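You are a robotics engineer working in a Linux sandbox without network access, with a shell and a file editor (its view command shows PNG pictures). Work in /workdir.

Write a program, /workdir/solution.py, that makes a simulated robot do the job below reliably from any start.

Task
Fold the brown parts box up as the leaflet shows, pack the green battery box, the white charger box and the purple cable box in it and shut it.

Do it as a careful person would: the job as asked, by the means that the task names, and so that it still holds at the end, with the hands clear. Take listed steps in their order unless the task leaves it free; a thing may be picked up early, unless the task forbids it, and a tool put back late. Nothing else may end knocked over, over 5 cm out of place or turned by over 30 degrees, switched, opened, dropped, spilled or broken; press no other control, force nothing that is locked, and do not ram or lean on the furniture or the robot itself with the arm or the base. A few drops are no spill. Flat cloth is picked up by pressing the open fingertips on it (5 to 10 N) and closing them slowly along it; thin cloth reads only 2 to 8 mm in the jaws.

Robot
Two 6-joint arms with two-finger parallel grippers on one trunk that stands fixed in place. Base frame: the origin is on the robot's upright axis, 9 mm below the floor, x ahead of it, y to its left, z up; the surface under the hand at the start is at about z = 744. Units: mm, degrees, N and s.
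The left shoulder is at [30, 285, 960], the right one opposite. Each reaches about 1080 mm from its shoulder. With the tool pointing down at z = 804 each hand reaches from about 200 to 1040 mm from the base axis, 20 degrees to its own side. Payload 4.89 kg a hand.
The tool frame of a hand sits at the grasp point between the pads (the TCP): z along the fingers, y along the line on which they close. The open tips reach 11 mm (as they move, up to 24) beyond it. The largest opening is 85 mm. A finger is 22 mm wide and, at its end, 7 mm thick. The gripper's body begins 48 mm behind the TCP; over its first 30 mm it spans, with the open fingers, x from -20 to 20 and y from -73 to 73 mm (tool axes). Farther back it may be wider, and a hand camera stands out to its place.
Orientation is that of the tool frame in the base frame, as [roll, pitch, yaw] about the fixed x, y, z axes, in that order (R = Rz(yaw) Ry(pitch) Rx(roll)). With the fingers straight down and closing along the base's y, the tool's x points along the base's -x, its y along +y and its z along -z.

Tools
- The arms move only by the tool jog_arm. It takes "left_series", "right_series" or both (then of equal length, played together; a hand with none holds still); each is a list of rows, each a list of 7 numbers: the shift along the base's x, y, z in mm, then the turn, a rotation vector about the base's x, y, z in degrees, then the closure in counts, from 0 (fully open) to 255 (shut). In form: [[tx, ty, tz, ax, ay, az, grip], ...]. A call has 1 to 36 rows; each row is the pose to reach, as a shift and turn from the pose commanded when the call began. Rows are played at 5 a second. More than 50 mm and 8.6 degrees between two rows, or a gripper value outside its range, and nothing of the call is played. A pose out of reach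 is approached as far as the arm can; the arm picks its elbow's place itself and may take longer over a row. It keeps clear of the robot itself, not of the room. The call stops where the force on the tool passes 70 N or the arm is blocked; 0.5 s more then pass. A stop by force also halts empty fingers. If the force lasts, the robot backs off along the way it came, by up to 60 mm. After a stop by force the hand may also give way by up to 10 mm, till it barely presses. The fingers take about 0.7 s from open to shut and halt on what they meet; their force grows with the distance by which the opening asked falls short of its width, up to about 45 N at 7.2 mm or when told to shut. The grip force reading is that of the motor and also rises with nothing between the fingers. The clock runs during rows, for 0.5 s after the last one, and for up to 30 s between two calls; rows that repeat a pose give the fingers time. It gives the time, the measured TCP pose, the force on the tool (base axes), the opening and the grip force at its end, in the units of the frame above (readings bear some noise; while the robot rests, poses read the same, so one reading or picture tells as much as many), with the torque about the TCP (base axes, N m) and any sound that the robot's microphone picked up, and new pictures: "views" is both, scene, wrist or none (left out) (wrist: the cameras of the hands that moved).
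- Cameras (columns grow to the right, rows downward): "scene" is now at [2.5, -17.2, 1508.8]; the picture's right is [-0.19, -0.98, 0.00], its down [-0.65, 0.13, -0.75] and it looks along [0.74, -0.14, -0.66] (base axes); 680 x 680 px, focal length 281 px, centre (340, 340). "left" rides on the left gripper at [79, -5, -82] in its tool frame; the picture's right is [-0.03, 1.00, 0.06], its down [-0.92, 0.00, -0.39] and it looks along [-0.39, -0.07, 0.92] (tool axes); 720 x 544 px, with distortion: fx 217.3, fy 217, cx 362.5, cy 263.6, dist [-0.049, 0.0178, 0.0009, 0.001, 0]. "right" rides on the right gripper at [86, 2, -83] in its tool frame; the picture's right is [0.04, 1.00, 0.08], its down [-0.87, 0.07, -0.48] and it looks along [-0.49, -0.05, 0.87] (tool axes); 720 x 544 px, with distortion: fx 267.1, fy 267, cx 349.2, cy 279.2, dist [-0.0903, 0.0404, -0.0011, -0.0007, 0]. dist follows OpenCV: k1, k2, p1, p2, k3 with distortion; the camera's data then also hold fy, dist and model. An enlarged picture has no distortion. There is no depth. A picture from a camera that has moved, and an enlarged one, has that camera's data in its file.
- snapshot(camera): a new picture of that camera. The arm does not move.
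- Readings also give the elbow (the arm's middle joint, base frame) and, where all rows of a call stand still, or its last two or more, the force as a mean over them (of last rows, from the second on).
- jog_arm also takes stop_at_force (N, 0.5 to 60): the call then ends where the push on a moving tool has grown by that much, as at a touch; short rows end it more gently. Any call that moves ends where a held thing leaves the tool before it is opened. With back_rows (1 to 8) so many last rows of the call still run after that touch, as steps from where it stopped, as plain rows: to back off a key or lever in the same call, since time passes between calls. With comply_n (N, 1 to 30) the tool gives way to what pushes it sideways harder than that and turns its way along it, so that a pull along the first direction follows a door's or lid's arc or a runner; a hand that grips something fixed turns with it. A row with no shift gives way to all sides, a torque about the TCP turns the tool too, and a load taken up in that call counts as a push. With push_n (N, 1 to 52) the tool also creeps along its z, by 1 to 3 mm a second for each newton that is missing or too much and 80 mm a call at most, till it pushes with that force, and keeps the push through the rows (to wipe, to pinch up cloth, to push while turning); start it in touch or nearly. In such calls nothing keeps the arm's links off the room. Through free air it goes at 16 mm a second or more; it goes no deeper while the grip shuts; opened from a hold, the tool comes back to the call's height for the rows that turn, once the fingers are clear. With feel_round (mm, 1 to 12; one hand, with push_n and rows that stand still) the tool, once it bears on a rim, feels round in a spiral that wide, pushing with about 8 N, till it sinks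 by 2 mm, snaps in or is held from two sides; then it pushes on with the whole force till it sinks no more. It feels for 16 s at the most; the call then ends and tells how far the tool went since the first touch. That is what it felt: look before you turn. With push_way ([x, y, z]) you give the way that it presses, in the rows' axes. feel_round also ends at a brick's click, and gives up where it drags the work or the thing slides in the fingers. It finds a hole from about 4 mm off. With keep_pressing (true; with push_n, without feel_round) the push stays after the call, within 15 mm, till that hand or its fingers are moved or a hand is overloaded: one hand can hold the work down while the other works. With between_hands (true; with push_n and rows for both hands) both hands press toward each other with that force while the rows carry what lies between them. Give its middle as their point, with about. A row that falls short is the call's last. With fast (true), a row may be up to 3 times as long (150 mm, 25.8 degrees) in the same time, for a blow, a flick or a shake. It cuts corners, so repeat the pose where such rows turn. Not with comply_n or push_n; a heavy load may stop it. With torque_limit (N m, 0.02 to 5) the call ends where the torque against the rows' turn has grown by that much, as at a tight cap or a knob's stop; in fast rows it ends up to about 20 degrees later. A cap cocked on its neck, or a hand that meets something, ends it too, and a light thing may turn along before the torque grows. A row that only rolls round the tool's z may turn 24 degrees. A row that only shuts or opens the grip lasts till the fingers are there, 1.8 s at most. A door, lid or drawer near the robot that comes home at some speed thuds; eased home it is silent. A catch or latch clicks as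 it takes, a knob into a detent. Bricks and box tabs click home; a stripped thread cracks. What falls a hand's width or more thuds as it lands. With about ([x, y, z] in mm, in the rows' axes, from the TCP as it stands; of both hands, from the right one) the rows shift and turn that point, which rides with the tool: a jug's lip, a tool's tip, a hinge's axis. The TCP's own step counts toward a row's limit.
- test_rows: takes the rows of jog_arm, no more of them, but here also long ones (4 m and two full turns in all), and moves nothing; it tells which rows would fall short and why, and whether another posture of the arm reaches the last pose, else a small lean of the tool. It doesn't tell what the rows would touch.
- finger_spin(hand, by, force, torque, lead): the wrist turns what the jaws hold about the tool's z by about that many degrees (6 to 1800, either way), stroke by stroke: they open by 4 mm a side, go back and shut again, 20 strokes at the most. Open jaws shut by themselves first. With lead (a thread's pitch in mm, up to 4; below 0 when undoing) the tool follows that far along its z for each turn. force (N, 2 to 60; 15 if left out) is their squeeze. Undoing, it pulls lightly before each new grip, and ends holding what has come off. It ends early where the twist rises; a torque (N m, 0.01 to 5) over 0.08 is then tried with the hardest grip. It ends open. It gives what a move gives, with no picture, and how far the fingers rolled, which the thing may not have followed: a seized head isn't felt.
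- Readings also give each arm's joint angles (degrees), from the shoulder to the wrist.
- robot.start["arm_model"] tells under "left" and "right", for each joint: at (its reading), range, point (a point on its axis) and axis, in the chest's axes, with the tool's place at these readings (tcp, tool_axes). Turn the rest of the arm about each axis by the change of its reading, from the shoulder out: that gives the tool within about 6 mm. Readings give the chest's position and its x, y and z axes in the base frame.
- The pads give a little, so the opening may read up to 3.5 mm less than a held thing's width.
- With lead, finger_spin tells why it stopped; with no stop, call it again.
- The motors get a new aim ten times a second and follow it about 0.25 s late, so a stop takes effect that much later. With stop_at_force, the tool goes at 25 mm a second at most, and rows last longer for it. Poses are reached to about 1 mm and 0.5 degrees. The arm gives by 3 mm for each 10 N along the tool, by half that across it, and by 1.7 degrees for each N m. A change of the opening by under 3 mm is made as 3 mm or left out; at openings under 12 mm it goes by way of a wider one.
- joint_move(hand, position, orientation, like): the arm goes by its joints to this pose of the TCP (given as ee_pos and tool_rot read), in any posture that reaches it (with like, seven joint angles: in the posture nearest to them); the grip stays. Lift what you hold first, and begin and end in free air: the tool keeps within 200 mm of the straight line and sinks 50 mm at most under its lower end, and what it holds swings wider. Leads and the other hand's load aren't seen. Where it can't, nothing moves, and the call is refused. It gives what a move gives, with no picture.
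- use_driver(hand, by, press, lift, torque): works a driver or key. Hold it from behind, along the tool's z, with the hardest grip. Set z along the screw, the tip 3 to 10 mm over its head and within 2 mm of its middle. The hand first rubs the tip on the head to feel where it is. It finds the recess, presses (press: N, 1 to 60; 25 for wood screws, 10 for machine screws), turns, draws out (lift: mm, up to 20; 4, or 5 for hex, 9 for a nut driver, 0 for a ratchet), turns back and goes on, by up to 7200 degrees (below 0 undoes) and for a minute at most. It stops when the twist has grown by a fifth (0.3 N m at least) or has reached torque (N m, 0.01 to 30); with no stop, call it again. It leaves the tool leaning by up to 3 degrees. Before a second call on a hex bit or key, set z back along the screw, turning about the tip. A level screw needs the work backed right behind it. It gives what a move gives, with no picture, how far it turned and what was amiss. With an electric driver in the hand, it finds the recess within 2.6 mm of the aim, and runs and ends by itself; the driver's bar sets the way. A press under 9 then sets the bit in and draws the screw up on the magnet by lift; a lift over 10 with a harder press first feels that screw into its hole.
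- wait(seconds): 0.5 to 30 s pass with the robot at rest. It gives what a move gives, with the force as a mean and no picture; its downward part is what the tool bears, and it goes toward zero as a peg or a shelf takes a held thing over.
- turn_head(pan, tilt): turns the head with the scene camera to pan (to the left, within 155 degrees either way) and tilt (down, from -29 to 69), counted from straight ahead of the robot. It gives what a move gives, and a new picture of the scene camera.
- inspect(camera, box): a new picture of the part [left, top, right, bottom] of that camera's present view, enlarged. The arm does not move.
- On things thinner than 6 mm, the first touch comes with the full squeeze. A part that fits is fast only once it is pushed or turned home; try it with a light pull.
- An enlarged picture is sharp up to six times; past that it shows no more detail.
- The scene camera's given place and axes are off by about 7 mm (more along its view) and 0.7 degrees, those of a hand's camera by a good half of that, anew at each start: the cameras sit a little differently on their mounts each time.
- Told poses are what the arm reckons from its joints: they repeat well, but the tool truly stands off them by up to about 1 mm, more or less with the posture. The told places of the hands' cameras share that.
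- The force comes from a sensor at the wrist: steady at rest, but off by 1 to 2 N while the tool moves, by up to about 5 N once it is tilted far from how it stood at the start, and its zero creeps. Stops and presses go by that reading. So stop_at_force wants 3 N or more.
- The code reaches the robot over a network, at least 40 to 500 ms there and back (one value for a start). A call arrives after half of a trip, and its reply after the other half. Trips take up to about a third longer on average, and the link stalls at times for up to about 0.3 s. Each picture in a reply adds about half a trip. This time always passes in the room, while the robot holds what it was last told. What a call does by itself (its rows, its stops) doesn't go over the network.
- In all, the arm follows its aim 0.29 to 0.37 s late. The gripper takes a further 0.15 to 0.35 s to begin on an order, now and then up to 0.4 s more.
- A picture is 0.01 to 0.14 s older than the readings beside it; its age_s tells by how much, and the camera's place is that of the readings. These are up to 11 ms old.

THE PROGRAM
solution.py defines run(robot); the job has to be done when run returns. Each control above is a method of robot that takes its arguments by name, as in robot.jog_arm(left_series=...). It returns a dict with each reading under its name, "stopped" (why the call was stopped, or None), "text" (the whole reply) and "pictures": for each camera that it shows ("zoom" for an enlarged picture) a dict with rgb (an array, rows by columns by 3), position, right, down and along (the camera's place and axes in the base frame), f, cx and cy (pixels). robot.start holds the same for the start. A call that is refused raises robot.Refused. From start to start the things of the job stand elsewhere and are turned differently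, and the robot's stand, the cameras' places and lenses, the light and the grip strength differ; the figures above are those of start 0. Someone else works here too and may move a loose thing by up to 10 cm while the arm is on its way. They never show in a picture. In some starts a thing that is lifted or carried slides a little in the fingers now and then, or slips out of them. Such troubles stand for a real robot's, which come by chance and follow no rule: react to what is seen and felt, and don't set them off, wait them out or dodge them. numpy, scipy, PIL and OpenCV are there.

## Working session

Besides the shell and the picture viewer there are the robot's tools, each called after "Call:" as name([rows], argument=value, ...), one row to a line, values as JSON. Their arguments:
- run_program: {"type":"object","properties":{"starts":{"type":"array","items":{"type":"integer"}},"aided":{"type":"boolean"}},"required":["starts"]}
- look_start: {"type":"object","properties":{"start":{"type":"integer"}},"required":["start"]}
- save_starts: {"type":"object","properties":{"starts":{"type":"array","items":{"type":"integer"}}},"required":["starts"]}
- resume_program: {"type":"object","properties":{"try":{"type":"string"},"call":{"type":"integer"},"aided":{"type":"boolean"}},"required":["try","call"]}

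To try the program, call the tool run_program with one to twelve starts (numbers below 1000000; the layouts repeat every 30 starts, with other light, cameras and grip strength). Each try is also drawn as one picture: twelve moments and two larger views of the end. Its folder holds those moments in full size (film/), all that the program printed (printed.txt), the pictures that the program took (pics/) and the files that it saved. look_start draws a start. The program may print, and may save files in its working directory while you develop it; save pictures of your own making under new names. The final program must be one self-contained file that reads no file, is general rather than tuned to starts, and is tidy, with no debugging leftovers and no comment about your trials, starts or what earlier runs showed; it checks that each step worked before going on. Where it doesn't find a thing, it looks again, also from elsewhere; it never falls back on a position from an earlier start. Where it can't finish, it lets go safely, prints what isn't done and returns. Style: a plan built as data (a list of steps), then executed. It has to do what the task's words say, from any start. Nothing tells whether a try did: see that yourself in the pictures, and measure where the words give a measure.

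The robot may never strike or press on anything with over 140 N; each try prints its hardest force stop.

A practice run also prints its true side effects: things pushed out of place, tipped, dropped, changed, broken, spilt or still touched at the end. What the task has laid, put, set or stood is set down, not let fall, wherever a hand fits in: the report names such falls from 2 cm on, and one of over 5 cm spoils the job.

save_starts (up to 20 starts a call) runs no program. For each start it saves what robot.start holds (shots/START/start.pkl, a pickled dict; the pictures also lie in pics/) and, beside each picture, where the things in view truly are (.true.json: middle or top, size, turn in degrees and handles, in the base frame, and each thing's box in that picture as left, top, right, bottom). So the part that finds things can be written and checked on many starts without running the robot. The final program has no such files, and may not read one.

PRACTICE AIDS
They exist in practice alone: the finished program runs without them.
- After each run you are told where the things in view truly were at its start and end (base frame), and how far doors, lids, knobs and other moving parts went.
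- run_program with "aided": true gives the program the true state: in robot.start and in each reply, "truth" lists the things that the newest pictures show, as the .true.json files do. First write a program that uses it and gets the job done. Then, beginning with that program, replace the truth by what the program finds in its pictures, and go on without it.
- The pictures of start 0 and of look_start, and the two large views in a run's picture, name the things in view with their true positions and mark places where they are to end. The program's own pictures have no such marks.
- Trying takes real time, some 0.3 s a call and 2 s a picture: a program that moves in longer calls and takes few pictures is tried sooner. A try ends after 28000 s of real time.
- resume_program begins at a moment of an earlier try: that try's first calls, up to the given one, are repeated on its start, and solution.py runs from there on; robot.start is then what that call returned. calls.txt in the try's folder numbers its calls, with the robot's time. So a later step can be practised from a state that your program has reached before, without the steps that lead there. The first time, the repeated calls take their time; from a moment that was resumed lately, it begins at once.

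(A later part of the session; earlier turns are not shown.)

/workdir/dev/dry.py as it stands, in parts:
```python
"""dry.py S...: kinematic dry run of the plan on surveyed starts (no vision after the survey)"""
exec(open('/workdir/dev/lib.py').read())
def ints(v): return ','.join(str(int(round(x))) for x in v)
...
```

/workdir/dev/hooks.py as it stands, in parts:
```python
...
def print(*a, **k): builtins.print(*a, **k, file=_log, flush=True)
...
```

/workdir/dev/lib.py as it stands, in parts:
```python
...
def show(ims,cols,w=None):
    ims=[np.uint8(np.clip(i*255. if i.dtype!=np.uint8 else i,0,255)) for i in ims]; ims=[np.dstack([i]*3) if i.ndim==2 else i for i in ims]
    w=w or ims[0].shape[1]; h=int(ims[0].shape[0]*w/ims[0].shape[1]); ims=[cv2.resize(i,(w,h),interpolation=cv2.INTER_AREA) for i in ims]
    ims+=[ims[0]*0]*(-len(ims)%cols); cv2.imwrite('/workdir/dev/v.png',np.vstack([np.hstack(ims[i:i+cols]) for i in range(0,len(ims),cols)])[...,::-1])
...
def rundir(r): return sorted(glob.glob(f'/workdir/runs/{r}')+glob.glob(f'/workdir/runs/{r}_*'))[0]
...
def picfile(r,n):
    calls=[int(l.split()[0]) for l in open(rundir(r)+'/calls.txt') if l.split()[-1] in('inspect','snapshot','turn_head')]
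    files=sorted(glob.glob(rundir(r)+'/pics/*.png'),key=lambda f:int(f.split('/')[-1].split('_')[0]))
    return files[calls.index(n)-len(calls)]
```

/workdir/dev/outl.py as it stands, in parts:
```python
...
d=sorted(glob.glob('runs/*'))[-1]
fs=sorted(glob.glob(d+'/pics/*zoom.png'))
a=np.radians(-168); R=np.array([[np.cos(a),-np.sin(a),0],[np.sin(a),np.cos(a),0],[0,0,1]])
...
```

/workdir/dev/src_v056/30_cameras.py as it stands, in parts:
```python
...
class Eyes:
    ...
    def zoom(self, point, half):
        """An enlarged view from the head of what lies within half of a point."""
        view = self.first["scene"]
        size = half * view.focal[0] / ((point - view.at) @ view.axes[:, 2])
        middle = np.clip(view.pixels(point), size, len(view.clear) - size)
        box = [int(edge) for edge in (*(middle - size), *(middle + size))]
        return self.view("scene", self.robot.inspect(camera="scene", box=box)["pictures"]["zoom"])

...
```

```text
truly, at the start (base frame, mm): brown parts box middle [828.0, -22.0, 734.0], turned -178.0 degrees; green battery box middle [874.0, 253.0, 741.0], turned -45.0 degrees; brown parts box inside top [828.0, -23.0, 735.0], turned -178.0 degrees; white charger box middle [895.0, -402.0, 745.0], turned -114.0 degrees; purple cable box middle [663.0, -482.0, 742.0], turned 123.0 degrees; brown parts box right front ear middle [698.0, 81.0, 734.0], turned to -0.0 degrees (shut 90.0, open 0.0); brown parts box right lid wing middle [716.0, -236.0, 734.0], turned to 0.0 degrees (shut 90.0, open 0.0); brown parts box inner wall middle [823.0, 140.0, 734.0], turned to -0.0 degrees (shut 90.0, open 0.0); brown parts box lid flap middle [836.0, -327.0, 734.0], turned to 0.0 degrees (shut 90.0, open 0.0); brown parts box wall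 top middle [824.0, 112.0, 734.0], turned to -0.0 degrees (shut 90.0, open 0.0); brown parts box front wall middle [825.0, 84.0, 734.0], turned to -0.0 degrees (shut 90.0, open 0.0); brown parts box right side middle [701.0, -25.0, 734.0], turned to 0.0 degrees (shut 90.0, open 0.0); brown parts box lid middle [834.0, -229.0, 734.0], turned to 0.0 degrees (shut 90.0, open 0.0); brown parts box right back ear middle [704.0, -130.0, 734.0], turned to 0.0 degrees (shut 90.0, open 0.0); brown parts box back wall middle [831.0, -127.0, 734.0], turned to -0.0 degrees (shut 90.0, open 0.0); brown parts box left front ear middle [951.0, 88.0, 734.0], turned to -0.0 degrees (shut 90.0, open 0.0)
truly, at the end (base frame, mm): brown parts box wall top middle [706.0, 168.0, 787.0], turned to 88.2 degrees (shut 90.0, open 0.0); brown parts box front wall middle [706.0, 170.0, 761.0], turned to 89.5 degrees (shut 90.0, open 0.0); brown parts box inner wall middle [707.0, 165.0, 761.0], turned to 91.0 degrees (shut 90.0, open 0.0); brown parts box lid flap middle [707.0, 161.0, 762.0], turned to 86.9 degrees (shut 90.0, open 0.0); brown parts box right lid wing middle [616.0, 80.0, 765.0], turned to 90.0 degrees (shut 90.0, open 0.0); brown parts box right side middle [612.0, 82.0, 760.0], turned to 89.3 degrees (shut 90.0, open 0.0); brown parts box right back ear middle [646.0, 7.0, 760.0], turned to 89.6 degrees (shut 90.0, open 0.0); brown parts box lid middle [713.0, 85.0, 785.0], turned to 93.0 degrees (shut 90.0, open 0.0); brown parts box back wall middle [719.0, 10.0, 760.0], turned to 87.7 degrees (shut 90.0, open 0.0); brown parts box left side middle [814.0, 99.0, 760.0], turned to 89.3 degrees (shut 90.0, open 0.0)
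truly, parts that move: brown parts box right front ear turns from 90 (shut) to 0 (open) degrees: -0 at the start, -20.8 to 139.8 on the way, 89.6 at the end; brown parts box right lid wing turns from 90 (shut) to 0 (open) degrees: 0 at the start, 0 to 169 on the way, 90 at the end; brown parts box inner wall turns from 90 (shut) to 0 (open) degrees: -0 at the start, -0 to 96.2 on the way, 91 at the end; brown parts box lid flap turns from 90 (shut) to 0 (open) degrees: 0 at the start, 0 to 98 on the way, 86.9 at the end; brown parts box wall top turns from 90 (shut) to 0 (open) degrees: -0 at the start, -0 to 112.2 on the way, 88.2 at the end; brown parts box front wall turns from 90 (shut) to 0 (open) degrees: -0 at the start, -0 to 94.5 on the way, 89.5 at the end; brown parts box right side turns from 90 (shut) to 0 (open) degrees: 0 at the start, 0 to 147.4 on the way, 89.3 at the end; brown parts box lid turns from 90 (shut) to 0 (open) degrees: 0 at the start, -2 to 93 on the way, 93 at the end
The carton is folded, packed and shut.

start 171: the program ran to its end; ended at 699 s after 430 calls; force stops 0; side effects: none; picture: runs/056_start171/film.png
truly, at the start (base frame, mm): brown parts box middle [796.0, -224.0, 741.0], turned -5.0 degrees; green battery box middle [790.0, 266.0, 749.0], turned -118.0 degrees; brown parts box inside top [796.0, -222.0, 742.0], turned -5.0 degrees; white charger box middle [941.0, -529.0, 753.0], turned -139.0 degrees; purple cable box middle [796.0, -537.0, 749.0], turned -16.0 degrees; brown parts box left lid wing middle [698.0, -2.0, 741.0], turned to 0.0 degrees (shut 90.0, open 0.0); alcohol spray bottle middle [690.0, -696.0, 844.0], turned -160.0 degrees; brown parts box left back ear middle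 [679.0, -107.0, 741.0], turned to 0.0 degrees (shut 90.0, open 0.0); brown parts box lid flap middle [824.0, 81.0, 741.0], turned to 0.0 degrees (shut 90.0, open 0.0); brown parts box lid middle [815.0, -17.0, 741.0], turned to 0.0 degrees (shut 90.0, open 0.0); brown parts box back wall middle [805.0, -118.0, 741.0], turned to -0.0 degrees (shut 90.0, open 0.0); brown parts box left front ear middle [660.0, -318.0, 741.0], turned to -0.0 degrees (shut 90.0, open 0.0); brown parts box left side middle [669.0, -212.0, 741.0], turned to 0.0 degrees (shut 90.0, open 0.0); brown parts box inner wall middle [781.0, -385.0, 741.0], turned to -0.0 degrees (shut 90.0, open 0.0); brown parts box right lid wing middle [933.0, -24.0, 741.0], turned to 0.0 degrees (shut 90.0, open 0.0); brown parts box wall top middle [783.0, -357.0, 741.0], turned to -0.0 degrees (shut 90.0, open 0.0)
truly, at the end (base frame, mm): brown parts box wall top middle [723.0, -202.0, 793.0], turned to 88.4 degrees (shut 90.0, open 0.0); brown parts box front wall middle [723.0, -205.0, 767.0], turned to 89.5 degrees (shut 90.0, open 0.0); brown parts box inner wall middle [724.0, -200.0, 768.0], turned to 90.8 degrees (shut 90.0, open 0.0); brown parts box lid flap middle [725.0, -196.0, 769.0], turned to 86.9 degrees (shut 90.0, open 0.0); brown parts box left lid wing middle [646.0, -103.0, 772.0], turned to 89.8 degrees (shut 90.0, open 0.0); brown parts box left side middle [642.0, -104.0, 767.0], turned to 89.3 degrees (shut 90.0, open 0.0); brown parts box lid middle [742.0, -121.0, 792.0], turned to 92.9 degrees (shut 90.0, open 0.0); brown parts box back wall middle [758.0, -48.0, 767.0], turned to 87.7 degrees (shut 90.0, open 0.0); brown parts box right side middle [839.0, -149.0, 767.0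], turned to 89.3 degrees (shut 90.0, open 0.0); alcohol spray bottle middle [690.0, -696.0, 844.0], turned -160.0 degrees
truly, parts that move: brown parts box left lid wing turns from 90 (shut) to 0 (open) degrees: 0 at the start, 0 to 170.7 on the way, 89.8 at the end; brown parts box left back ear turns from 90 (shut) to 0 (open) degrees: 0 at the start, -18.7 to 170.7 on the way, 89.5 at the end; brown parts box lid flap turns from 90 (shut) to 0 (open) degrees: 0 at the start, 0 to 101.2 on the way, 86.9 at the end; brown parts box lid turns from 90 (shut) to 0 (open) degrees: 0 at the start, -1.9 to 92.9 on the way, 92.9 at the end; brown parts box back wall turns from 90 (shut) to 0 (open) degrees: -0 at the start, -0.1 to 90.5 on the way, 87.7 at the end; brown parts box left front ear turns from 90 (shut) to 0 (open) degrees: -0 at the start, -18.8 to 138.7 on the way, 89.6 at the end; brown parts box left side turns from 90 (shut) to 0 (open) degrees: 0 at the start, 0 to 146.6 on the way, 89.3 at the end; brown parts box inner wall turns from 90 (shut) to 0 (open) degrees: -0 at the start, -0 to 106.2 on the way, 90.8 at the end
The carton is folded, packed and shut.

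start 173: the program ran to its end; ended at 759 s after 457 calls; force stops 0; side effects: none; picture: runs/056_start173/film.png
truly, at the start (base frame, mm): brown parts box middle [756.0, 81.0, 738.0], turned -164.0 degrees; green battery box middle [854.0, 302.0, 746.0], turned 80.0 degrees; brown parts box inside top [756.0, 80.0, 739.0], turned -164.0 degrees; white charger box middle [994.0, -261.0, 750.0], turned 65.0 degrees; purple cable box middle [880.0, -343.0, 746.0], turned 71.0 degrees; brown parts box inner wall middle [710.0, 237.0, 738.0], turned to -0.0 degrees (shut 90.0, open 0.0); brown parts box wall top middle [718.0, 210.0, 738.0], turned to -0.0 degrees (shut 90.0, open 0.0); brown parts box right front ear middle [604.0, 147.0, 738.0], turned to -0.0 degrees (shut 90.0, open 0.0); brown parts box front wall middle [726.0, 183.0, 738.0], turned to -0.0 degrees (shut 90.0, open 0.0); brown parts box right lid wing middle [703.0, -155.0, 738.0], turned to 0.0 degrees (shut 90.0, open 0.0); brown parts box right side middle [634.0, 45.0, 738.0], turned to 0.0 degrees (shut 90.0, open 0.0); brown parts box left front ear middle [847.0, 219.0, 738.0], turned to -0.0 degrees (shut 90.0, open 0.0); brown parts box right back ear middle [664.0, -55.0, 738.0], turned to 0.0 degrees (shut 90.0, open 0.0); brown parts box left side middle [878.0, 117.0, 738.0], turned to 0.0 degrees (shut 90.0, open 0.0); brown parts box lid middle [815.0, -118.0, 738.0], turned to 0.0 degrees (shut 90.0, open 0.0); brown parts box lid flap middle [843.0, -212.0, 738.0], turned to 0.0 degrees (shut 90.0, open 0.0)
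truly, at the end (base frame, mm): brown parts box wall top middle [679.0, 181.0, 790.0], turned to 88.2 degrees (shut 90.0, open 0.0); brown parts box front wall middle [679.0, 183.0, 764.0], turned to 89.5 degrees (shut 90.0, open 0.0); brown parts box inner wall middle [680.0, 178.0, 765.0], turned to 91.0 degrees (shut 90.0, open 0.0); brown parts box lid flap middle [680.0, 175.0, 766.0], turned to 86.8 degrees (shut 90.0, open 0.0); brown parts box right lid wing middle [598.0, 85.0, 769.0], turned to 90.1 degrees (shut 90.0, open 0.0); brown parts box right side middle [593.0, 87.0, 764.0], turned to 89.3 degrees (shut 90.0, open 0.0); brown parts box right back ear middle [635.0, 16.0, 764.0], turned to 89.5 degrees (shut 90.0, open 0.0); brown parts box lid middle [694.0, 99.0, 789.0], turned to 93.1 degrees (shut 90.0, open 0.0); brown parts box back wall middle [707.0, 25.0, 764.0], turned to 87.7 degrees (shut 90.0, open 0.0); brown parts box left side middle [793.0, 123.0, 764.0], turned to 89.3 degrees (shut 90.0, open 0.0)
truly, parts that move: brown parts box inner wall turns from 90 (shut) to 0 (open) degrees: -0 at the start, -0 to 105.8 on the way, 91 at the end; brown parts box wall top turns from 90 (shut) to 0 (open) degrees: -0 at the start, -0 to 112.7 on the way, 88.2 at the end; brown parts box right front ear turns from 90 (shut) to 0 (open) degrees: -0 at the start, -21.9 to 139.1 on the way, 89.6 at the end; brown parts box front wall turns from 90 (shut) to 0 (open) degrees: -0 at the start, -0 to 94.6 on the way, 89.5 at the end; brown parts box right lid wing turns from 90 (shut) to 0 (open) degrees: 0 at the start, 0 to 169.4 on the way, 90.1 at the end; brown parts box right side turns from 90 (shut) to 0 (open) degrees: 0 at the start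, 0 to 147.8 on the way, 89.3 at the end; brown parts box left front ear turns from 90 (shut) to 0 (open) degrees: -0 at the start, -26.8 to 138.9 on the way, 89.6 at the end; brown parts box right back ear turns from 90 (shut) to 0 (open) degrees: 0 at the start, -21.9 to 169.8 on the way, 89.5 at the end
roll the inner wall over the ears: the front wall stands at 47 degrees
roll the inner wall over the ears: the front wall stands at 48 degrees
pack the white charger box: it slipped out of the fingers
The carton is folded, packed and shut.

start 175: the program ran to its end; ended at 765 s after 474 calls; force stops 0; side effects: none; picture: runs/056_start175/film.png
truly, at the start (base frame, mm): brown parts box middle [807.0, -208.0, 731.0], turned 163.0 degrees; green battery box middle [936.0, -534.0, 738.0], turned 108.0 degrees; brown parts box inside top [807.0, -209.0, 732.0], turned 163.0 degrees; white charger box middle [674.0, -428.0, 744.0], turned -76.0 degrees; purple cable box middle [915.0, 149.0, 739.0], turned -70.0 degrees; brown parts box right front ear middle [717.0, -69.0, 731.0], turned to 0.0 degrees (shut 90.0, open 0.0); brown parts box lid flap middle [718.0, -501.0, 731.0], turned to 0.0 degrees (shut 90.0, open 0.0); brown parts box right lid wing middle [633.0, -376.0, 731.0], turned to 0.0 degrees (shut 90.0, open 0.0); brown parts box lid middle [747.0, -407.0, 731.0], turned to 0.0 degrees (shut 90.0, open 0.0); brown parts box right side middle [686.0, -171.0, 731.0], turned to 0.0 degrees (shut 90.0, open 0.0); brown parts box right back ear middle [656.0, -272.0, 731.0], turned to 0.0 degrees (shut 90.0, open 0.0); brown parts box inner wall middle [855.0, -53.0, 731.0], turned to -0.0 degrees (shut 90.0, open 0.0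); brown parts box wall top middle [847.0, -80.0, 731.0], turned to -0.0 degrees (shut 90.0, open 0.0); brown parts box back wall middle [777.0, -309.0, 731.0], turned to -0.0 degrees (shut 90.0, open 0.0); brown parts box front wall middle [838.0, -107.0, 731.0], turned to -0.0 degrees (shut 90.0, open 0.0); brown parts box left lid wing middle [859.0, -445.0, 731.0], turned to 0.0 degrees (shut 90.0, open 0.0)
truly, at the end (base frame, mm): brown parts box wall top middle [747.0, 275.0, 783.0], turned to 89.4 degrees (shut 90.0, open 0.0); brown parts box front wall middle [747.0, 277.0, 757.0], turned to 89.5 degrees (shut 90.0, open 0.0); brown parts box inner wall middle [747.0, 272.0, 757.0], turned to 89.9 degrees (shut 90.0, open 0.0); brown parts box lid flap middle [747.0, 269.0, 758.0], turned to 86.6 degrees (shut 90.0, open 0.0); brown parts box right lid wing middle [649.0, 195.0, 761.0], turned to 89.9 degrees (shut 90.0, open 0.0); brown parts box right side middle [646.0, 197.0, 757.0], turned to 89.4 degrees (shut 90.0, open 0.0); brown parts box lid middle [747.0, 192.0, 782.0], turned to 93.2 degrees (shut 90.0, open 0.0); brown parts box right back ear middle [673.0, 120.0, 757.0], turned to 89.5 degrees (shut 90.0, open 0.0); brown parts box back wall middle [747.0, 117.0, 757.0], turned to 87.7 degrees (shut 90.0, open 0.0); brown parts box left side middle [848.0, 198.0, 757.0], turned to 89.4 degrees (shut 90.0, open 0.0)
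truly, parts that move: brown parts box right front ear turns from 90 (shut) to 0 (open) degrees: 0 at the start, -19.6 to 140.2 on the way, 89.6 at the end; brown parts box lid flap turns from 90 (shut) to 0 (open) degrees: 0 at the start, 0 to 97.8 on the way, 86.6 at the end; brown parts box right lid wing turns from 90 (shut) to 0 (open) degrees: 0 at the start, 0 to 167.2 on the way, 89.9 at the end; brown parts box lid turns from 90 (shut) to 0 (open) degrees: 0 at the start, -2 to 93.2 on the way, 93.2 at the end; brown parts box right side turns from 90 (shut) to 0 (open) degrees: 0 at the start, 0 to 146.9 on the way, 89.4 at the end; brown parts box right back ear turns from 90 (shut) to 0 (open) degrees: 0 at the start, -19.5 to 171.4 on the way, 89.5 at the end; brown parts box inner wall turns from 90 (shut) to 0 (open) degrees: -0 at the start, -0 to 105.5 on the way, 89.9 at the end; brown parts box wall top turns from 90 (shut) to 0 (open) degrees: -0 at the start, -0 to 114.6 on the way, 89.4 at the end
pack the white charger box: the jaws did not meet the white charger box
The carton is folded, packed and shut.

start 176: the program ran to its end; ended at 1064 s after 637 calls; force stops 0; side effects: none; picture: runs/056_start176/film.png
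truly, at the start (base frame, mm): brown parts box middle [580.0, 494.0, 742.0], turned -123.0 degrees; green battery box middle [984.0, 191.0, 749.0], turned -98.0 degrees; brown parts box inside top [581.0, 493.0, 743.0], turned -123.0 degrees; white charger box middle [711.0, 199.0, 754.0], turned -164.0 degrees; purple cable box middle [505.0, 733.0, 750.0], turned 120.0 degrees; brown parts box inner wall middle [444.0, 582.0, 742.0], turned to -0.0 degrees (shut 90.0, open 0.0); brown parts box wall top middle [467.0, 567.0, 742.0], turned to -0.0 degrees (shut 90.0, open 0.0); brown parts box front wall middle [491.0, 551.0, 742.0], turned to -0.0 degrees (shut 90.0, open 0.0); brown parts box right front ear middle [421.0, 445.0, 742.0], turned to -0.0 degrees (shut 90.0, open 0.0); brown parts box left front ear middle [559.0, 658.0, 742.0], turned to -0.0 degrees (shut 90.0, open 0.0); brown parts box right side middle [511.0, 387.0, 742.0], turned to 0.0 degrees (shut 90.0, open 0.0); brown parts box left side middle [649.0, 601.0, 742.0], turned to 0.0 degrees (shut 90.0, open 0.0); brown parts box right back ear middle [599.0, 331.0, 742.0], turned to 0.0 degrees (shut 90.0, open 0.0); brown parts box right lid wing middle [693.0, 280.0, 742.0], turned to 0.0 degrees (shut 90.0, open 0.0); brown parts box back wall middle [668.0, 437.0, 742.0], turned to -0.0 degrees (shut 90.0, open 0.0); brown parts box left back ear middle [737.0, 543.0, 742.0], turned to 0.0 degrees (shut 90.0, open 0.0)
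truly, at the end (base frame, mm): brown parts box wall top middle [425.0, 625.0, 794.0], turned to 89.4 degrees (shut 90.0, open 0.0); brown parts box front wall middle [423.0, 627.0, 768.0], turned to 89.5 degrees (shut 90.0, open 0.0); brown parts box inner wall middle [427.0, 623.0, 769.0], turned to 89.8 degrees (shut 90.0, open 0.0); brown parts box lid flap middle [429.0, 620.0, 769.0], turned to 86.3 degrees (shut 90.0, open 0.0); brown parts box right side middle [401.0, 500.0, 768.0], turned to 89.4 degrees (shut 90.0, open 0.0); brown parts box right lid wing middle [406.0, 500.0, 772.0], turned to 89.4 degrees (shut 90.0, open 0.0); brown parts box lid middle [480.0, 563.0, 793.0], turned to 93.6 degrees (shut 90.0, open 0.0); brown parts box right back ear middle [474.0, 461.0, 768.0], turned to 89.5 degrees (shut 90.0, open 0.0); brown parts box back wall middle [531.0, 507.0, 768.0], turned to 87.8 degrees (shut 90.0, open 0.0); brown parts box left side middle [552.0, 635.0, 768.0], turned to 89.4 degrees (shut 90.0, open 0.0); alcohol spray bottle middle [452.0, 981.0, 845.0], turned -121.0 degrees
truly, parts that move: brown parts box inner wall turns from 90 (shut) to 0 (open) degrees: -0 at the start, -0 to 106.4 on the way, 89.8 at the end; brown parts box wall top turns from 90 (shut) to 0 (open) degrees: -0 at the start, -0 to 112.1 on the way, 89.4 at the end; brown parts box front wall turns from 90 (shut) to 0 (open) degrees: -0 at the start, -0 to 94.4 on the way, 89.5 at the end; brown parts box right front ear turns from 90 (shut) to 0 (open) degrees: -0 at the start, -19.5 to 139.5 on the way, 89.6 at the end; brown parts box left front ear turns from 90 (shut) to 0 (open) degrees: -0 at the start, -27.7 to 135.9 on the way, 89.6 at the end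; brown parts box right side turns from 90 (shut) to 0 (open) degrees: 0 at the start, 0 to 146.9 on the way, 89.4 at the end; brown parts box left side turns from 90 (shut) to 0 (open) degrees: 0 at the start, 0 to 150.2 on the way, 89.4 at the end; brown parts box right back ear turns from 90 (shut) to 0 (open) degrees: 0 at the start, -19.5 to 169.7 on the way, 89.5 at the end
The carton is folded, packed and shut.

start 186: the program ran to its end; ended at 812 s after 455 calls; force stops 0; side effects: none; picture: runs/056_start186/film.png
truly, at the start (base frame, mm): brown parts box middle [815.0, -236.0, 732.0], turned 145.0 degrees; green battery box middle [825.0, 76.0, 740.0], turned -159.0 degrees; brown parts box inside top [814.0, -237.0, 733.0], turned 145.0 degrees; white charger box middle [618.0, -738.0, 743.0], turned 84.0 degrees; purple cable box middle [718.0, -729.0, 740.0], turned -141.0 degrees; brown parts box right lid wing middle [598.0, -343.0, 732.0], turned to 0.0 degrees (shut 90.0, open 0.0); brown parts box right side middle [710.0, -164.0, 732.0], turned to 0.0 degrees (shut 90.0, open 0.0); brown parts box lid flap middle [641.0, -487.0, 732.0], turned to 0.0 degrees (shut 90.0, open 0.0); brown parts box right front ear middle [771.0, -76.0, 732.0], turned to -0.0 degrees (shut 90.0, open 0.0); brown parts box right back ear middle [651.0, -250.0, 732.0], turned to 0.0 degrees (shut 90.0, open 0.0); brown parts box lid middle [697.0, -407.0, 732.0], turned to 0.0 degrees (shut 90.0, open 0.0); brown parts box back wall middle [755.0, -323.0, 732.0], turned to -0.0 degrees (shut 90.0, open 0.0); brown parts box front wall middle [875.0, -149.0, 732.0], turned to -0.0 degrees (shut 90.0, open 0.0); brown parts box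 wall top middle [891.0, -125.0, 732.0], turned to -0.0 degrees (shut 90.0, open 0.0); brown parts box left lid wing middle [792.0, -477.0, 732.0], turned to 0.0 degrees (shut 90.0, open 0.0)
truly, at the end (base frame, mm): brown parts box wall top middle [754.0, 162.0, 784.0], turned to 89.2 degrees (shut 90.0, open 0.0); brown parts box front wall middle [754.0, 164.0, 758.0], turned to 89.5 degrees (shut 90.0, open 0.0); brown parts box inner wall middle [754.0, 159.0, 759.0], turned to 90.0 degrees (shut 90.0, open 0.0); brown parts box lid flap middle [754.0, 155.0, 760.0], turned to 86.9 degrees (shut 90.0, open 0.0); brown parts box right lid wing middle [654.0, 85.0, 763.0], turned to 89.7 degrees (shut 90.0, open 0.0); brown parts box right side middle [650.0, 88.0, 758.0], turned to 89.3 degrees (shut 90.0, open 0.0); brown parts box right back ear middle [676.0, 9.0, 758.0], turned to 89.5 degrees (shut 90.0, open 0.0); brown parts box lid middle [752.0, 79.0, 783.0], turned to 93.0 degrees (shut 90.0, open 0.0); brown parts box back wall middle [749.0, 4.0, 758.0], turned to 87.7 degrees (shut 90.0, open 0.0); brown parts box left side middle [853.0, 81.0, 758.0], turned to 89.3 degrees (shut 90.0, open 0.0)
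truly, parts that move: brown parts box right lid wing turns from 90 (shut) to 0 (open) degrees: 0 at the start, 0 to 167.2 on the way, 89.7 at the end; brown parts box right side turns from 90 (shut) to 0 (open) degrees: 0 at the start, 0 to 146.5 on the way, 89.3 at the end; brown parts box lid flap turns from 90 (shut) to 0 (open) degrees: 0 at the start, 0 to 97.1 on the way, 86.9 at the end; brown parts box right front ear turns from 90 (shut) to 0 (open) degrees: -0 at the start, -18.6 to 140.9 on the way, 89.6 at the end; brown parts box right back ear turns from 90 (shut) to 0 (open) degrees: 0 at the start, -18.6 to 172 on the way, 89.5 at the end; brown parts box lid turns from 90 (shut) to 0 (open) degrees: 0 at the start, -2 to 93 on the way, 93 at the end; brown parts box back wall turns from 90 (shut) to 0 (open) degrees: -0 at the start, -0.3 to 90.5 on the way, 87.7 at the end; brown parts box front wall turns from 90 (shut) to 0 (open) degrees: -0 at the start, -0 to 95.4 on the way, 89.5 at the end
pack the green battery box: the jaws did not meet the green battery box
The carton is folded, packed and shut.

start 192: the program ran to its end; ended at 795 s after 416 calls; force stops 0; side effects: none; picture: runs/056_start192/film.png
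truly, at the start (base frame, mm): brown parts box middle [712.0, -356.0, 729.0], turned 120.0 degrees; green battery box middle [681.0, -771.0, 737.0], turned -33.0 degrees; brown parts box inside top [711.0, -357.0, 730.0], turned 120.0 degrees; white charger box middle [882.0, 124.0, 740.0], turned -23.0 degrees; purple cable box middle [785.0, -751.0, 736.0], turned 171.0 degrees; brown parts box lid flap middle [448.0, -510.0, 729.0], turned to -0.0 degrees (shut 90.0, open 0.0); brown parts box lid middle [533.0, -461.0, 729.0], turned to -0.0 degrees (shut 90.0, open 0.0); brown parts box left lid wing middle [589.0, -564.0, 729.0], turned to 0.0 degrees (shut 90.0, open 0.0); brown parts box back wall middle [621.0, -409.0, 729.0], turned to -0.0 degrees (shut 90.0, open 0.0); brown parts box right lid wing middle [470.0, -361.0, 729.0], turned to 0.0 degrees (shut 90.0, open 0.0); brown parts box left back ear middle [685.0, -518.0, 729.0], turned to 0.0 degrees (shut 90.0, open 0.0); brown parts box right back ear middle [557.0, -300.0, 729.0], turned to 0.0 degrees (shut 90.0, open 0.0); brown parts box right side middle [648.0, -246.0, 729.0], turned to 0.0 degrees (shut 90.0, open 0.0); brown parts box left side middle [776.0, -466.0, 729.0], turned to -0.0 degrees (shut 90.0, open 0.0); brown parts box right front ear middle [740.0, -193.0, 729.0], turned to 0.0 degrees (shut 90.0, open 0.0)
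truly, at the end (base frame, mm): brown parts box wall top middle [709.0, 206.0, 781.0], turned to 90.2 degrees (shut 90.0, open 0.0); brown parts box front wall middle [709.0, 208.0, 755.0], turned to 89.5 degrees (shut 90.0, open 0.0); brown parts box inner wall middle [709.0, 203.0, 755.0], turned to 89.0 degrees (shut 90.0, open 0.0); brown parts box lid flap middle [709.0, 200.0, 756.0], turned to 86.6 degrees (shut 90.0, open 0.0); brown parts box right lid wing middle [612.0, 126.0, 759.0], turned to 90.2 degrees (shut 90.0, open 0.0); brown parts box right side middle [609.0, 128.0, 755.0], turned to 89.6 degrees (shut 90.0, open 0.0); brown parts box right back ear middle [637.0, 51.0, 755.0], turned to 89.5 degrees (shut 90.0, open 0.0); brown parts box lid middle [710.0, 123.0, 779.0], turned to 93.3 degrees (shut 90.0, open 0.0); brown parts box back wall middle [710.0, 48.0, 755.0], turned to 87.8 degrees (shut 90.0, open 0.0); brown parts box left side middle [811.0, 129.0, 755.0], turned to 89.4 degrees (shut 90.0, open 0.0)
truly, parts that move: brown parts box lid flap turns from 90 (shut) to 0 (open) degrees: -0 at the start, -0 to 96.6 on the way, 86.6 at the end; brown parts box lid turns from 90 (shut) to 0 (open) degrees: -0 at the start, -1.9 to 93.3 on the way, 93.3 at the end; brown parts box left lid wing turns from 90 (shut) to 0 (open) degrees: 0 at the start, 0 to 170.2 on the way, 90.7 at the end; brown parts box back wall turns from 90 (shut) to 0 (open) degrees: -0 at the start, -0.1 to 90.5 on the way, 87.8 at the end; brown parts box right lid wing turns from 90 (shut) to 0 (open) degrees: 0 at the start, 0 to 169.6 on the way, 90.2 at the end; brown parts box left back ear turns from 90 (shut) to 0 (open) degrees: 0 at the start, -24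 to 167.9 on the way, 89.5 at the end; brown parts box right back ear turns from 90 (shut) to 0 (open) degrees: 0 at the start, -19.7 to 170.4 on the way, 89.5 at the end; brown parts box right side turns from 90 (shut) to 0 (open) degrees: 0 at the start, 0 to 147 on the way, 89.6 at the end
The carton is folded, packed and shut.

start 195: the program ran to its end; ended at 731 s after 406 calls; force stops 0; side effects: none; picture: runs/056_start195/film.png
truly, at the start (base frame, mm): brown parts box middle [828.0, -104.0, 744.0], turned 140.0 degrees; green battery box middle [800.0, -434.0, 752.0], turned -72.0 degrees; brown parts box inside top [827.0, -104.0, 745.0], turned 140.0 degrees; white charger box middle [724.0, -555.0, 754.0], turned 139.0 degrees; purple cable box middle [885.0, 198.0, 752.0], turned 80.0 degrees; brown parts box right side middle [731.0, -21.0, 744.0], turned to 0.0 degrees (shut 90.0, open 0.0); brown parts box right back ear middle [663.0, -102.0, 744.0], turned to 0.0 degrees (shut 90.0, open 0.0); brown parts box right front ear middle [800.0, 60.0, 744.0], turned to -0.0 degrees (shut 90.0, open 0.0); brown parts box lid flap middle [630.0, -337.0, 744.0], turned to 0.0 degrees (shut 90.0, open 0.0); brown parts box right lid wing middle [601.0, -188.0, 744.0], turned to 0.0 degrees (shut 90.0, open 0.0); brown parts box lid middle [693.0, -262.0, 744.0], turned to -0.0 degrees (shut 90.0, open 0.0); brown parts box back wall middle [759.0, -184.0, 744.0], turned to -0.0 degrees (shut 90.0, open 0.0)
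truly, at the end (base frame, mm): brown parts box wall top middle [759.0, 182.0, 796.0], turned to 88.3 degrees (shut 90.0, open 0.0); brown parts box front wall middle [759.0, 184.0, 770.0], turned to 89.5 degrees (shut 90.0, open 0.0); brown parts box inner wall middle [760.0, 179.0, 770.0], turned to 90.9 degrees (shut 90.0, open 0.0); brown parts box lid flap middle [760.0, 176.0, 771.0], turned to 86.6 degrees (shut 90.0, open 0.0); brown parts box right lid wing middle [674.0, 89.0, 774.0], turned to 89.6 degrees (shut 90.0, open 0.0); brown parts box right side middle [670.0, 91.0, 770.0], turned to 89.4 degrees (shut 90.0, open 0.0); brown parts box right back ear middle [709.0, 18.0, 770.0], turned to 89.6 degrees (shut 90.0, open 0.0); brown parts box lid middle [771.0, 100.0, 794.0], turned to 93.3 degrees (shut 90.0, open 0.0); brown parts box back wall middle [782.0, 26.0, 770.0], turned to 87.8 degrees (shut 90.0, open 0.0); brown parts box left side middle [871.0, 120.0, 770.0], turned to 89.4 degrees (shut 90.0, open 0.0)
truly, parts that move: brown parts box right side turns from 90 (shut) to 0 (open) degrees: 0 at the start, 0 to 146.8 on the way, 89.4 at the end; brown parts box right back ear turns from 90 (shut) to 0 (open) degrees: 0 at the start, -19.3 to 169.6 on the way, 89.6 at the end; brown parts box right front ear turns from 90 (shut) to 0 (open) degrees: -0 at the start, -19.3 to 138.8 on the way, 89.6 at the end; brown parts box lid flap turns from 90 (shut) to 0 (open) degrees: 0 at the start, 0 to 99.7 on the way, 86.6 at the end; brown parts box right lid wing turns from 90 (shut) to 0 (open) degrees: 0 at the start, 0 to 167 on the way, 89.6 at the end; brown parts box lid turns from 90 (shut) to 0 (open) degrees: -0 at the start,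 -2 to 93.3 on the way, 93.3 at the end; brown parts box back wall turns from 90 (shut) to 0 (open) degrees: -0 at the start, -0.1 to 90.5 on the way, 87.8 at the end; brown parts box left lid wing turns from 90 (shut) to 0 (open) degrees: 0 at the start, 0 to 169.9 on the way, 93 at the end
The carton is folded, packed and shut.

start 209: the program ran to its end; ended at 734 s after 412 calls; force stops 0; side effects: none; picture: runs/056_start209/film.png
truly, at the start (base frame, mm): brown parts box middle [795.0, 21.0, 728.0], turned 176.0 degrees; green battery box middle [695.0, -421.0, 736.0], turned -173.0 degrees; brown parts box inside top [795.0, 19.0, 729.0], turned 176.0 degrees; white charger box middle [815.0, -336.0, 739.0], turned -85.0 degrees; purple cable box middle [886.0, 243.0, 736.0], turned 106.0 degrees; brown parts box inner wall middle [806.0, 182.0, 728.0], turned to -0.0 degrees (shut 90.0, open 0.0); brown parts box right front ear middle [676.0, 135.0, 728.0], turned to -0.0 degrees (shut 90.0, open 0.0); brown parts box wall top middle [804.0, 154.0, 728.0], turned to -0.0 degrees (shut 90.0, open 0.0); brown parts box front wall middle [802.0, 126.0, 728.0], turned to -0.0 degrees (shut 90.0, open 0.0); brown parts box right lid wing middle [664.0, -183.0, 728.0], turned to 0.0 degrees (shut 90.0, open 0.0); brown parts box right side middle [668.0, 29.0, 728.0], turned to 0.0 degrees (shut 90.0, open 0.0); alcohol spray bottle middle [915.0, 495.0, 831.0], turned -123.0 degrees; brown parts box right back ear middle [662.0, -76.0, 728.0], turned to 0.0 degrees (shut 90.0, open 0.0); brown parts box left front ear middle [929.0, 119.0, 728.0], turned to -0.0 degrees (shut 90.0, open 0.0); brown parts box lid flap middle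 [775.0, -285.0, 728.0], turned to 0.0 degrees (shut 90.0, open 0.0); brown parts box lid middle [782.0, -187.0, 728.0], turned to 0.0 degrees (shut 90.0, open 0.0)
truly, at the end (base frame, mm): brown parts box wall top middle [702.0, 191.0, 780.0], turned to 89.2 degrees (shut 90.0, open 0.0); brown parts box front wall middle [701.0, 193.0, 754.0], turned to 89.5 degrees (shut 90.0, open 0.0); brown parts box inner wall middle [702.0, 188.0, 755.0], turned to 90.0 degrees (shut 90.0, open 0.0); brown parts box lid flap middle [702.0, 184.0, 756.0], turned to 86.7 degrees (shut 90.0, open 0.0); brown parts box right lid wing middle [618.0, 96.0, 759.0], turned to 89.4 degrees (shut 90.0, open 0.0); brown parts box right side middle [614.0, 98.0, 754.0], turned to 89.3 degrees (shut 90.0, open 0.0); brown parts box right back ear middle [653.0, 26.0, 754.0], turned to 89.5 degrees (shut 90.0, open 0.0); brown parts box lid middle [715.0, 108.0, 779.0], turned to 93.2 degrees (shut 90.0, open 0.0); brown parts box back wall middle [726.0, 34.0, 754.0], turned to 87.7 degrees (shut 90.0, open 0.0); brown parts box left side middle [814.0, 130.0, 754.0], turned to 89.3 degrees (shut 90.0, open 0.0); alcohol spray bottle middle [915.0, 495.0, 831.0], turned -123.0 degrees
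truly, parts that move: brown parts box inner wall turns from 90 (shut) to 0 (open) degrees: -0 at the start, -0 to 106.4 on the way, 90 at the end; brown parts box right front ear turns from 90 (shut) to 0 (open) degrees: -0 at the start, -19.4 to 140.3 on the way, 89.6 at the end; brown parts box wall top turns from 90 (shut) to 0 (open) degrees: -0 at the start, -0 to 112.3 on the way, 89.2 at the end; brown parts box front wall turns from 90 (shut) to 0 (open) degrees: -0 at the start, -0 to 95.3 on the way, 89.5 at the end; brown parts box right lid wing turns from 90 (shut) to 0 (open) degrees: 0 at the start, 0 to 170 on the way, 89.4 at the end; brown parts box right side turns from 90 (shut) to 0 (open) degrees: 0 at the start, 0 to 146.8 on the way, 89.3 at the end; brown parts box right back ear turns from 90 (shut) to 0 (open) degrees: 0 at the start, -19.3 to 171.3 on the way, 89.5 at the end; brown parts box left front ear turns from 90 (shut) to 0 (open) degrees: -0 at the start, -25.9 to 136.5 on the way, 89.6 at the end
The carton is folded, packed and shut.
```

```bash
cd /workdir/dev; cat > /tmp/m.py <<'E'
exec(open('/workdir/dev/lib.py').read())
ims=[]
for d in sorted(glob.glob(f'/workdir/runs/{sys.argv[1]}_*')):
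    F=sorted(glob.glob(d+'/pics/*zoom.png'),key=lambda f:int(f.split('/')[-1].split('_')[0]))
    for f in F[int(sys.argv[2])],F[-1]:
        im=cv2.imread(f)[...,::-1]; h=len(im); im=np.ascontiguousarray(im[h//5:h*4//5,h//10:h*9//10]); cv2.putText(im,d.split('start')[1],(5,50),0,1.6,(255,255,0),4); ims.append(im)
show(ims,6,230)
E
python3 /tmp/m.py 056 -4; grep -n "def roll_front_wall" -A48 src/44_folding.py
```

```text
308:    def roll_front_wall(self):
309-        """One pad keeps the front wall up while the other rolls the inner wall down over the ears."""
310-        def jaws(angle, lean, depth, opening=39):
311-            wall = c.changed({"front wall": angle})
312-            touch = wall.on("front wall", 0, depth - 131.7) - wall.placing("front wall")[0][:, 2] * CARD / 2
313-            return tip_pose(touch + c.way(0, cos(lean), sin(lean)) * opening / 2, c.leaning(0, -lean), opening)
314-
315-        self.close_in(BACK, -101, 30, (0, 25, LIDWARD))
316-        c, hand, self.rig.clicks = self.carton, self.hand(FRONT), 0
317-        self.pinch_side("far side")
318-        self.travel(hand, shifted(jaws(45, 52, 6), c.way(0, -45, 0)))
319-        self.gently(hand, [jaws(angle, 52, 6) for angle in spaced(45, 84, 4)] + [
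320-            jaws(*key) for key in ((84, 45, 6), (85, 38, 7), (86, 30, 8), (87, 22, 8), (88, 15, 8))], 6)
321-        self.unpinch(self.hand(BACK))
322-        self.pinch_side("near side")
323-        self.gently(hand, [jaws(*key) for key in ((89, 5, 10), (90, 0, 16), (90, 0, 26))], 4)
324-        for opening, depth in ((30, 33), (21, 38), (13, 40)):
325-            self.rig.move(hand, [jaws(90, 0, depth, opening)], 3)
326-        self.rig.move(hand, [jaws(90, 0, 40, 6.5)._replace(opening=0)] * 4, 3)
327-        self.grip(hand, 0)
328-        self.unpinch(hand, 26)
329-        self.unpinch(self.hand(BACK))
330-        c.angles.update({name: 90 for name in PANELS if "front" in name or "side" in name})
331-        c.angles.update({"wall top": 80, "inner wall": 96})
332-
333-    def seat_tabs(self):
334-        """Presses the top of the front wall down till both tabs have clicked into the floor."""
335-        c, hand = self.carton, self.hand(FRONT)
336-        for x in (0, 45, -45):
337-            over = tip_pose(c.point(x, -76.5, 64), c.leaning(0, 0))
338-            self.travel(hand, shifted(over, -Z * 52)._replace(opening=36))
339-            self.grip(hand, 0)
340-            self.unpinch(hand, 36)
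341-            self.grip(hand, 0)
342-            self.rig.move(hand, [over, shifted(over, -Z * 19)], 3, stop_at_force=22)
343-            self.rise(hand, HOVER)
344-            if self.rig.clicks >= 2:
345-                c.locked = [name for name in PANELS if name.endswith(("side", "front ear"))] + ROLLED_WALL
346-                c.angles.update(dict.fromkeys(c.locked, 90))
347-                return
348-        raise Trouble("the tabs did not click")
349-
350-    def fold_far_wing(self, role, keys, hold):
351-        """A finger waits under the raised lid's far wing, and the lid is pressed down onto the bench."""
352-        def poses():
353-            return {angle: pose for angle, pose in fold_path(self.carton, "far wing", keys).items()
354-                    if tip_of(pose)[2] - tip_extent(pose.axes, Z) > self.room.top + 3}
355-
356-        c, hand, holder = self.carton, self.hand(role), self.hand(hold.role)
```

View /workdir/dev/v.png

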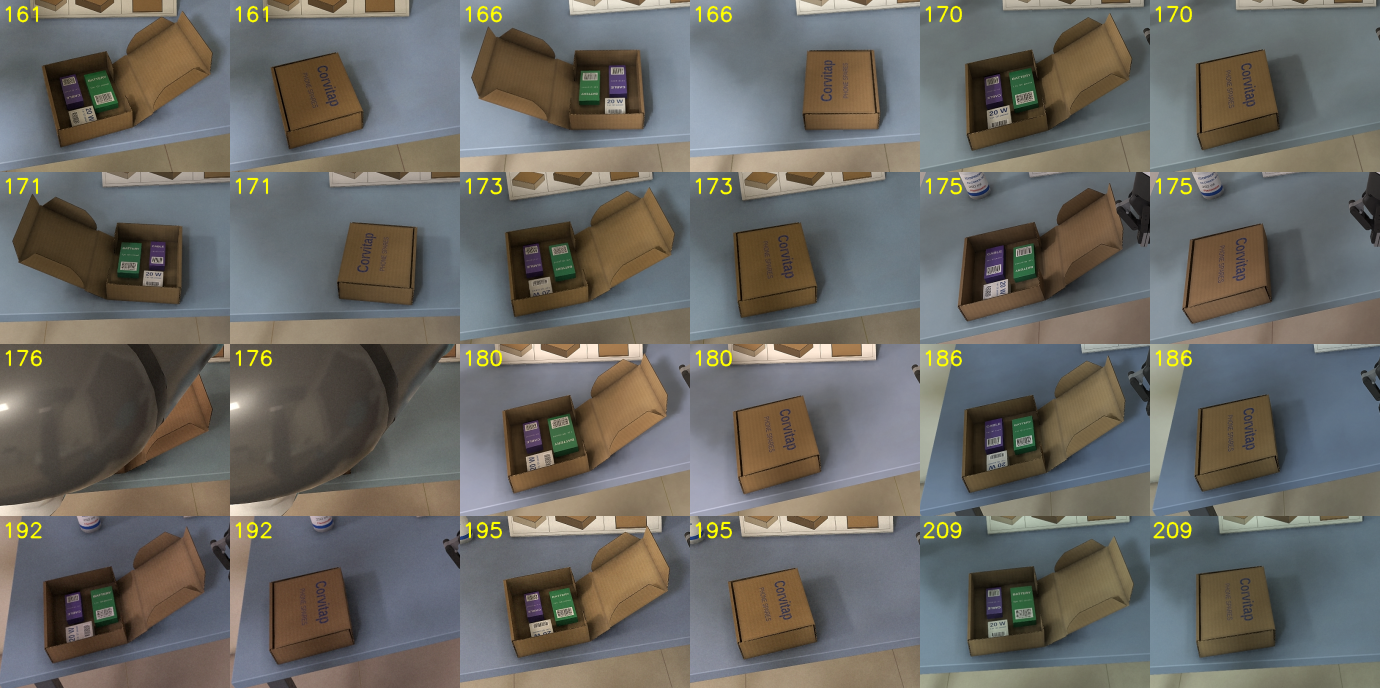

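```bash
cd /workdir/dev && cat > /tmp/m2.py <<'E'
exec(open('/workdir/dev/lib.py').read())
num=lambda f:int(f.split('/')[-1].split('_')[0])
ims=[]
F=sorted(glob.glob('/workdir/runs/056_start176/pics/*left.png'),key=num)
for f in F[-4],F[-1]: ims.append(cv2.imread(f)[...,::-1])
r='056_start173'
calls=[(int(l.split()[0]),l.split()[1]) for l in open(rundir(r)+'/calls.txt') if l.split()[-1]=='inspect']
sel=[c for c in calls if 165<c[0]<290]; print(sel)
for n,t in sel[:13]:
    im=cv2.imread(picfile(r,n))[...,::-1]; h=len(im); im=np.ascontiguousarray(im[h//4:h*3//4,0:h*2//3]); cv2.putText(im,str(n),(5,50),0,1.3,(255,255,0),3); ims.append(im)
show([np.uint8(255*(i/255)**.75) for i in ims],5,280)
E
python3 /tmp/m2.py
```

```text
[(170, '271.6'), (176, '282.6'), (200, '327.7'), (207, '336.3'), (211, '342.8'), (234, '386.0'), (245, '405.9'), (255, '424.8'), (262, '441.2'), (266, '443.9'), (275, '462.3'), (287, '484.4')]
```

View /workdir/dev/v.png

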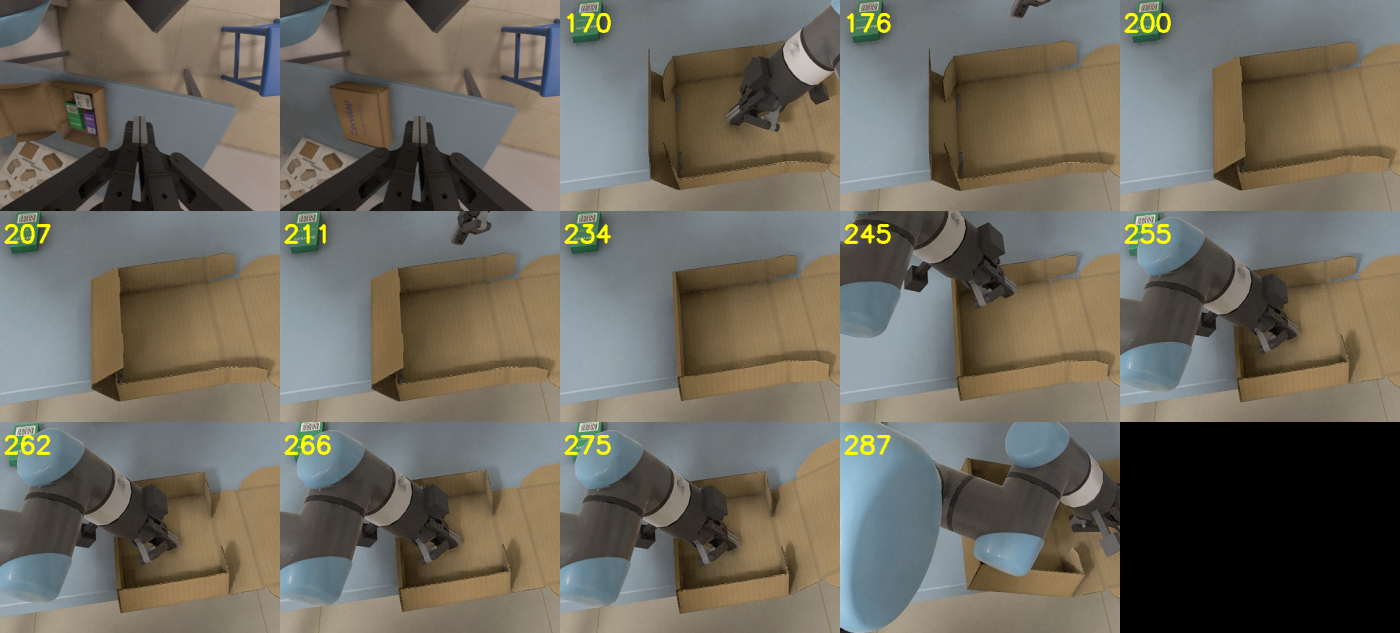

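```bash
cd /workdir && python3 - <<'E'
import ast,re,collections
s=open('solution.py').read(); t=ast.parse(s); words=collections.Counter(re.findall(r'\w+',s))
defs=[n.name for n in ast.walk(t) if isinstance(n,(ast.FunctionDef,ast.ClassDef))]+[x.id for n in t.body if isinstance(n,ast.Assign) for g in n.targets for x in ast.walk(g) if isinstance(x,ast.Name)]+[a.asname or a.name for n in t.body if isinstance(n,(ast.Import,ast.ImportFrom)) for a in n.names]
print('unused',[d for d in defs if words[d]<2], len(s.splitlines()))
E
grep -n "open(\|truth\|pickle\|print(\|imwrite\|\.save" solution.py; grep -n -i "#.*\(trial\|earlier\|run[s ]\|start [0-9]\|layout\)" solution.py; head -22 solution.py; md5sum solution.py
```

```text
unused ['run', 'X', 'Y'] 2078
2065:            print(f"{step.title}: {trouble}")
2076:            print("Not done:", "; ".join(later.title for later in (step, *steps)))
2078:    print("The carton is folded, packed and shut.")
"""Fold a one-piece mailer box from its flat blank, pack three small boxes in it and shut it.

Lengths are in mm, angles in degrees and forces in N.
"""
from collections import namedtuple
from contextlib import suppress
from itertools import chain, islice

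import cv2
import numpy as np
from scipy import ndimage, optimize
from scipy.spatial.transform import Rotation

X, Y, Z = np.eye(3)
HANDS = ("left", "right")


class Trouble(Exception):
    """A step did not work."""


# ---------------------------------------------------------------- geometry
b6ecbbdc1b1705065f60700e46d54a43  solution.py
```

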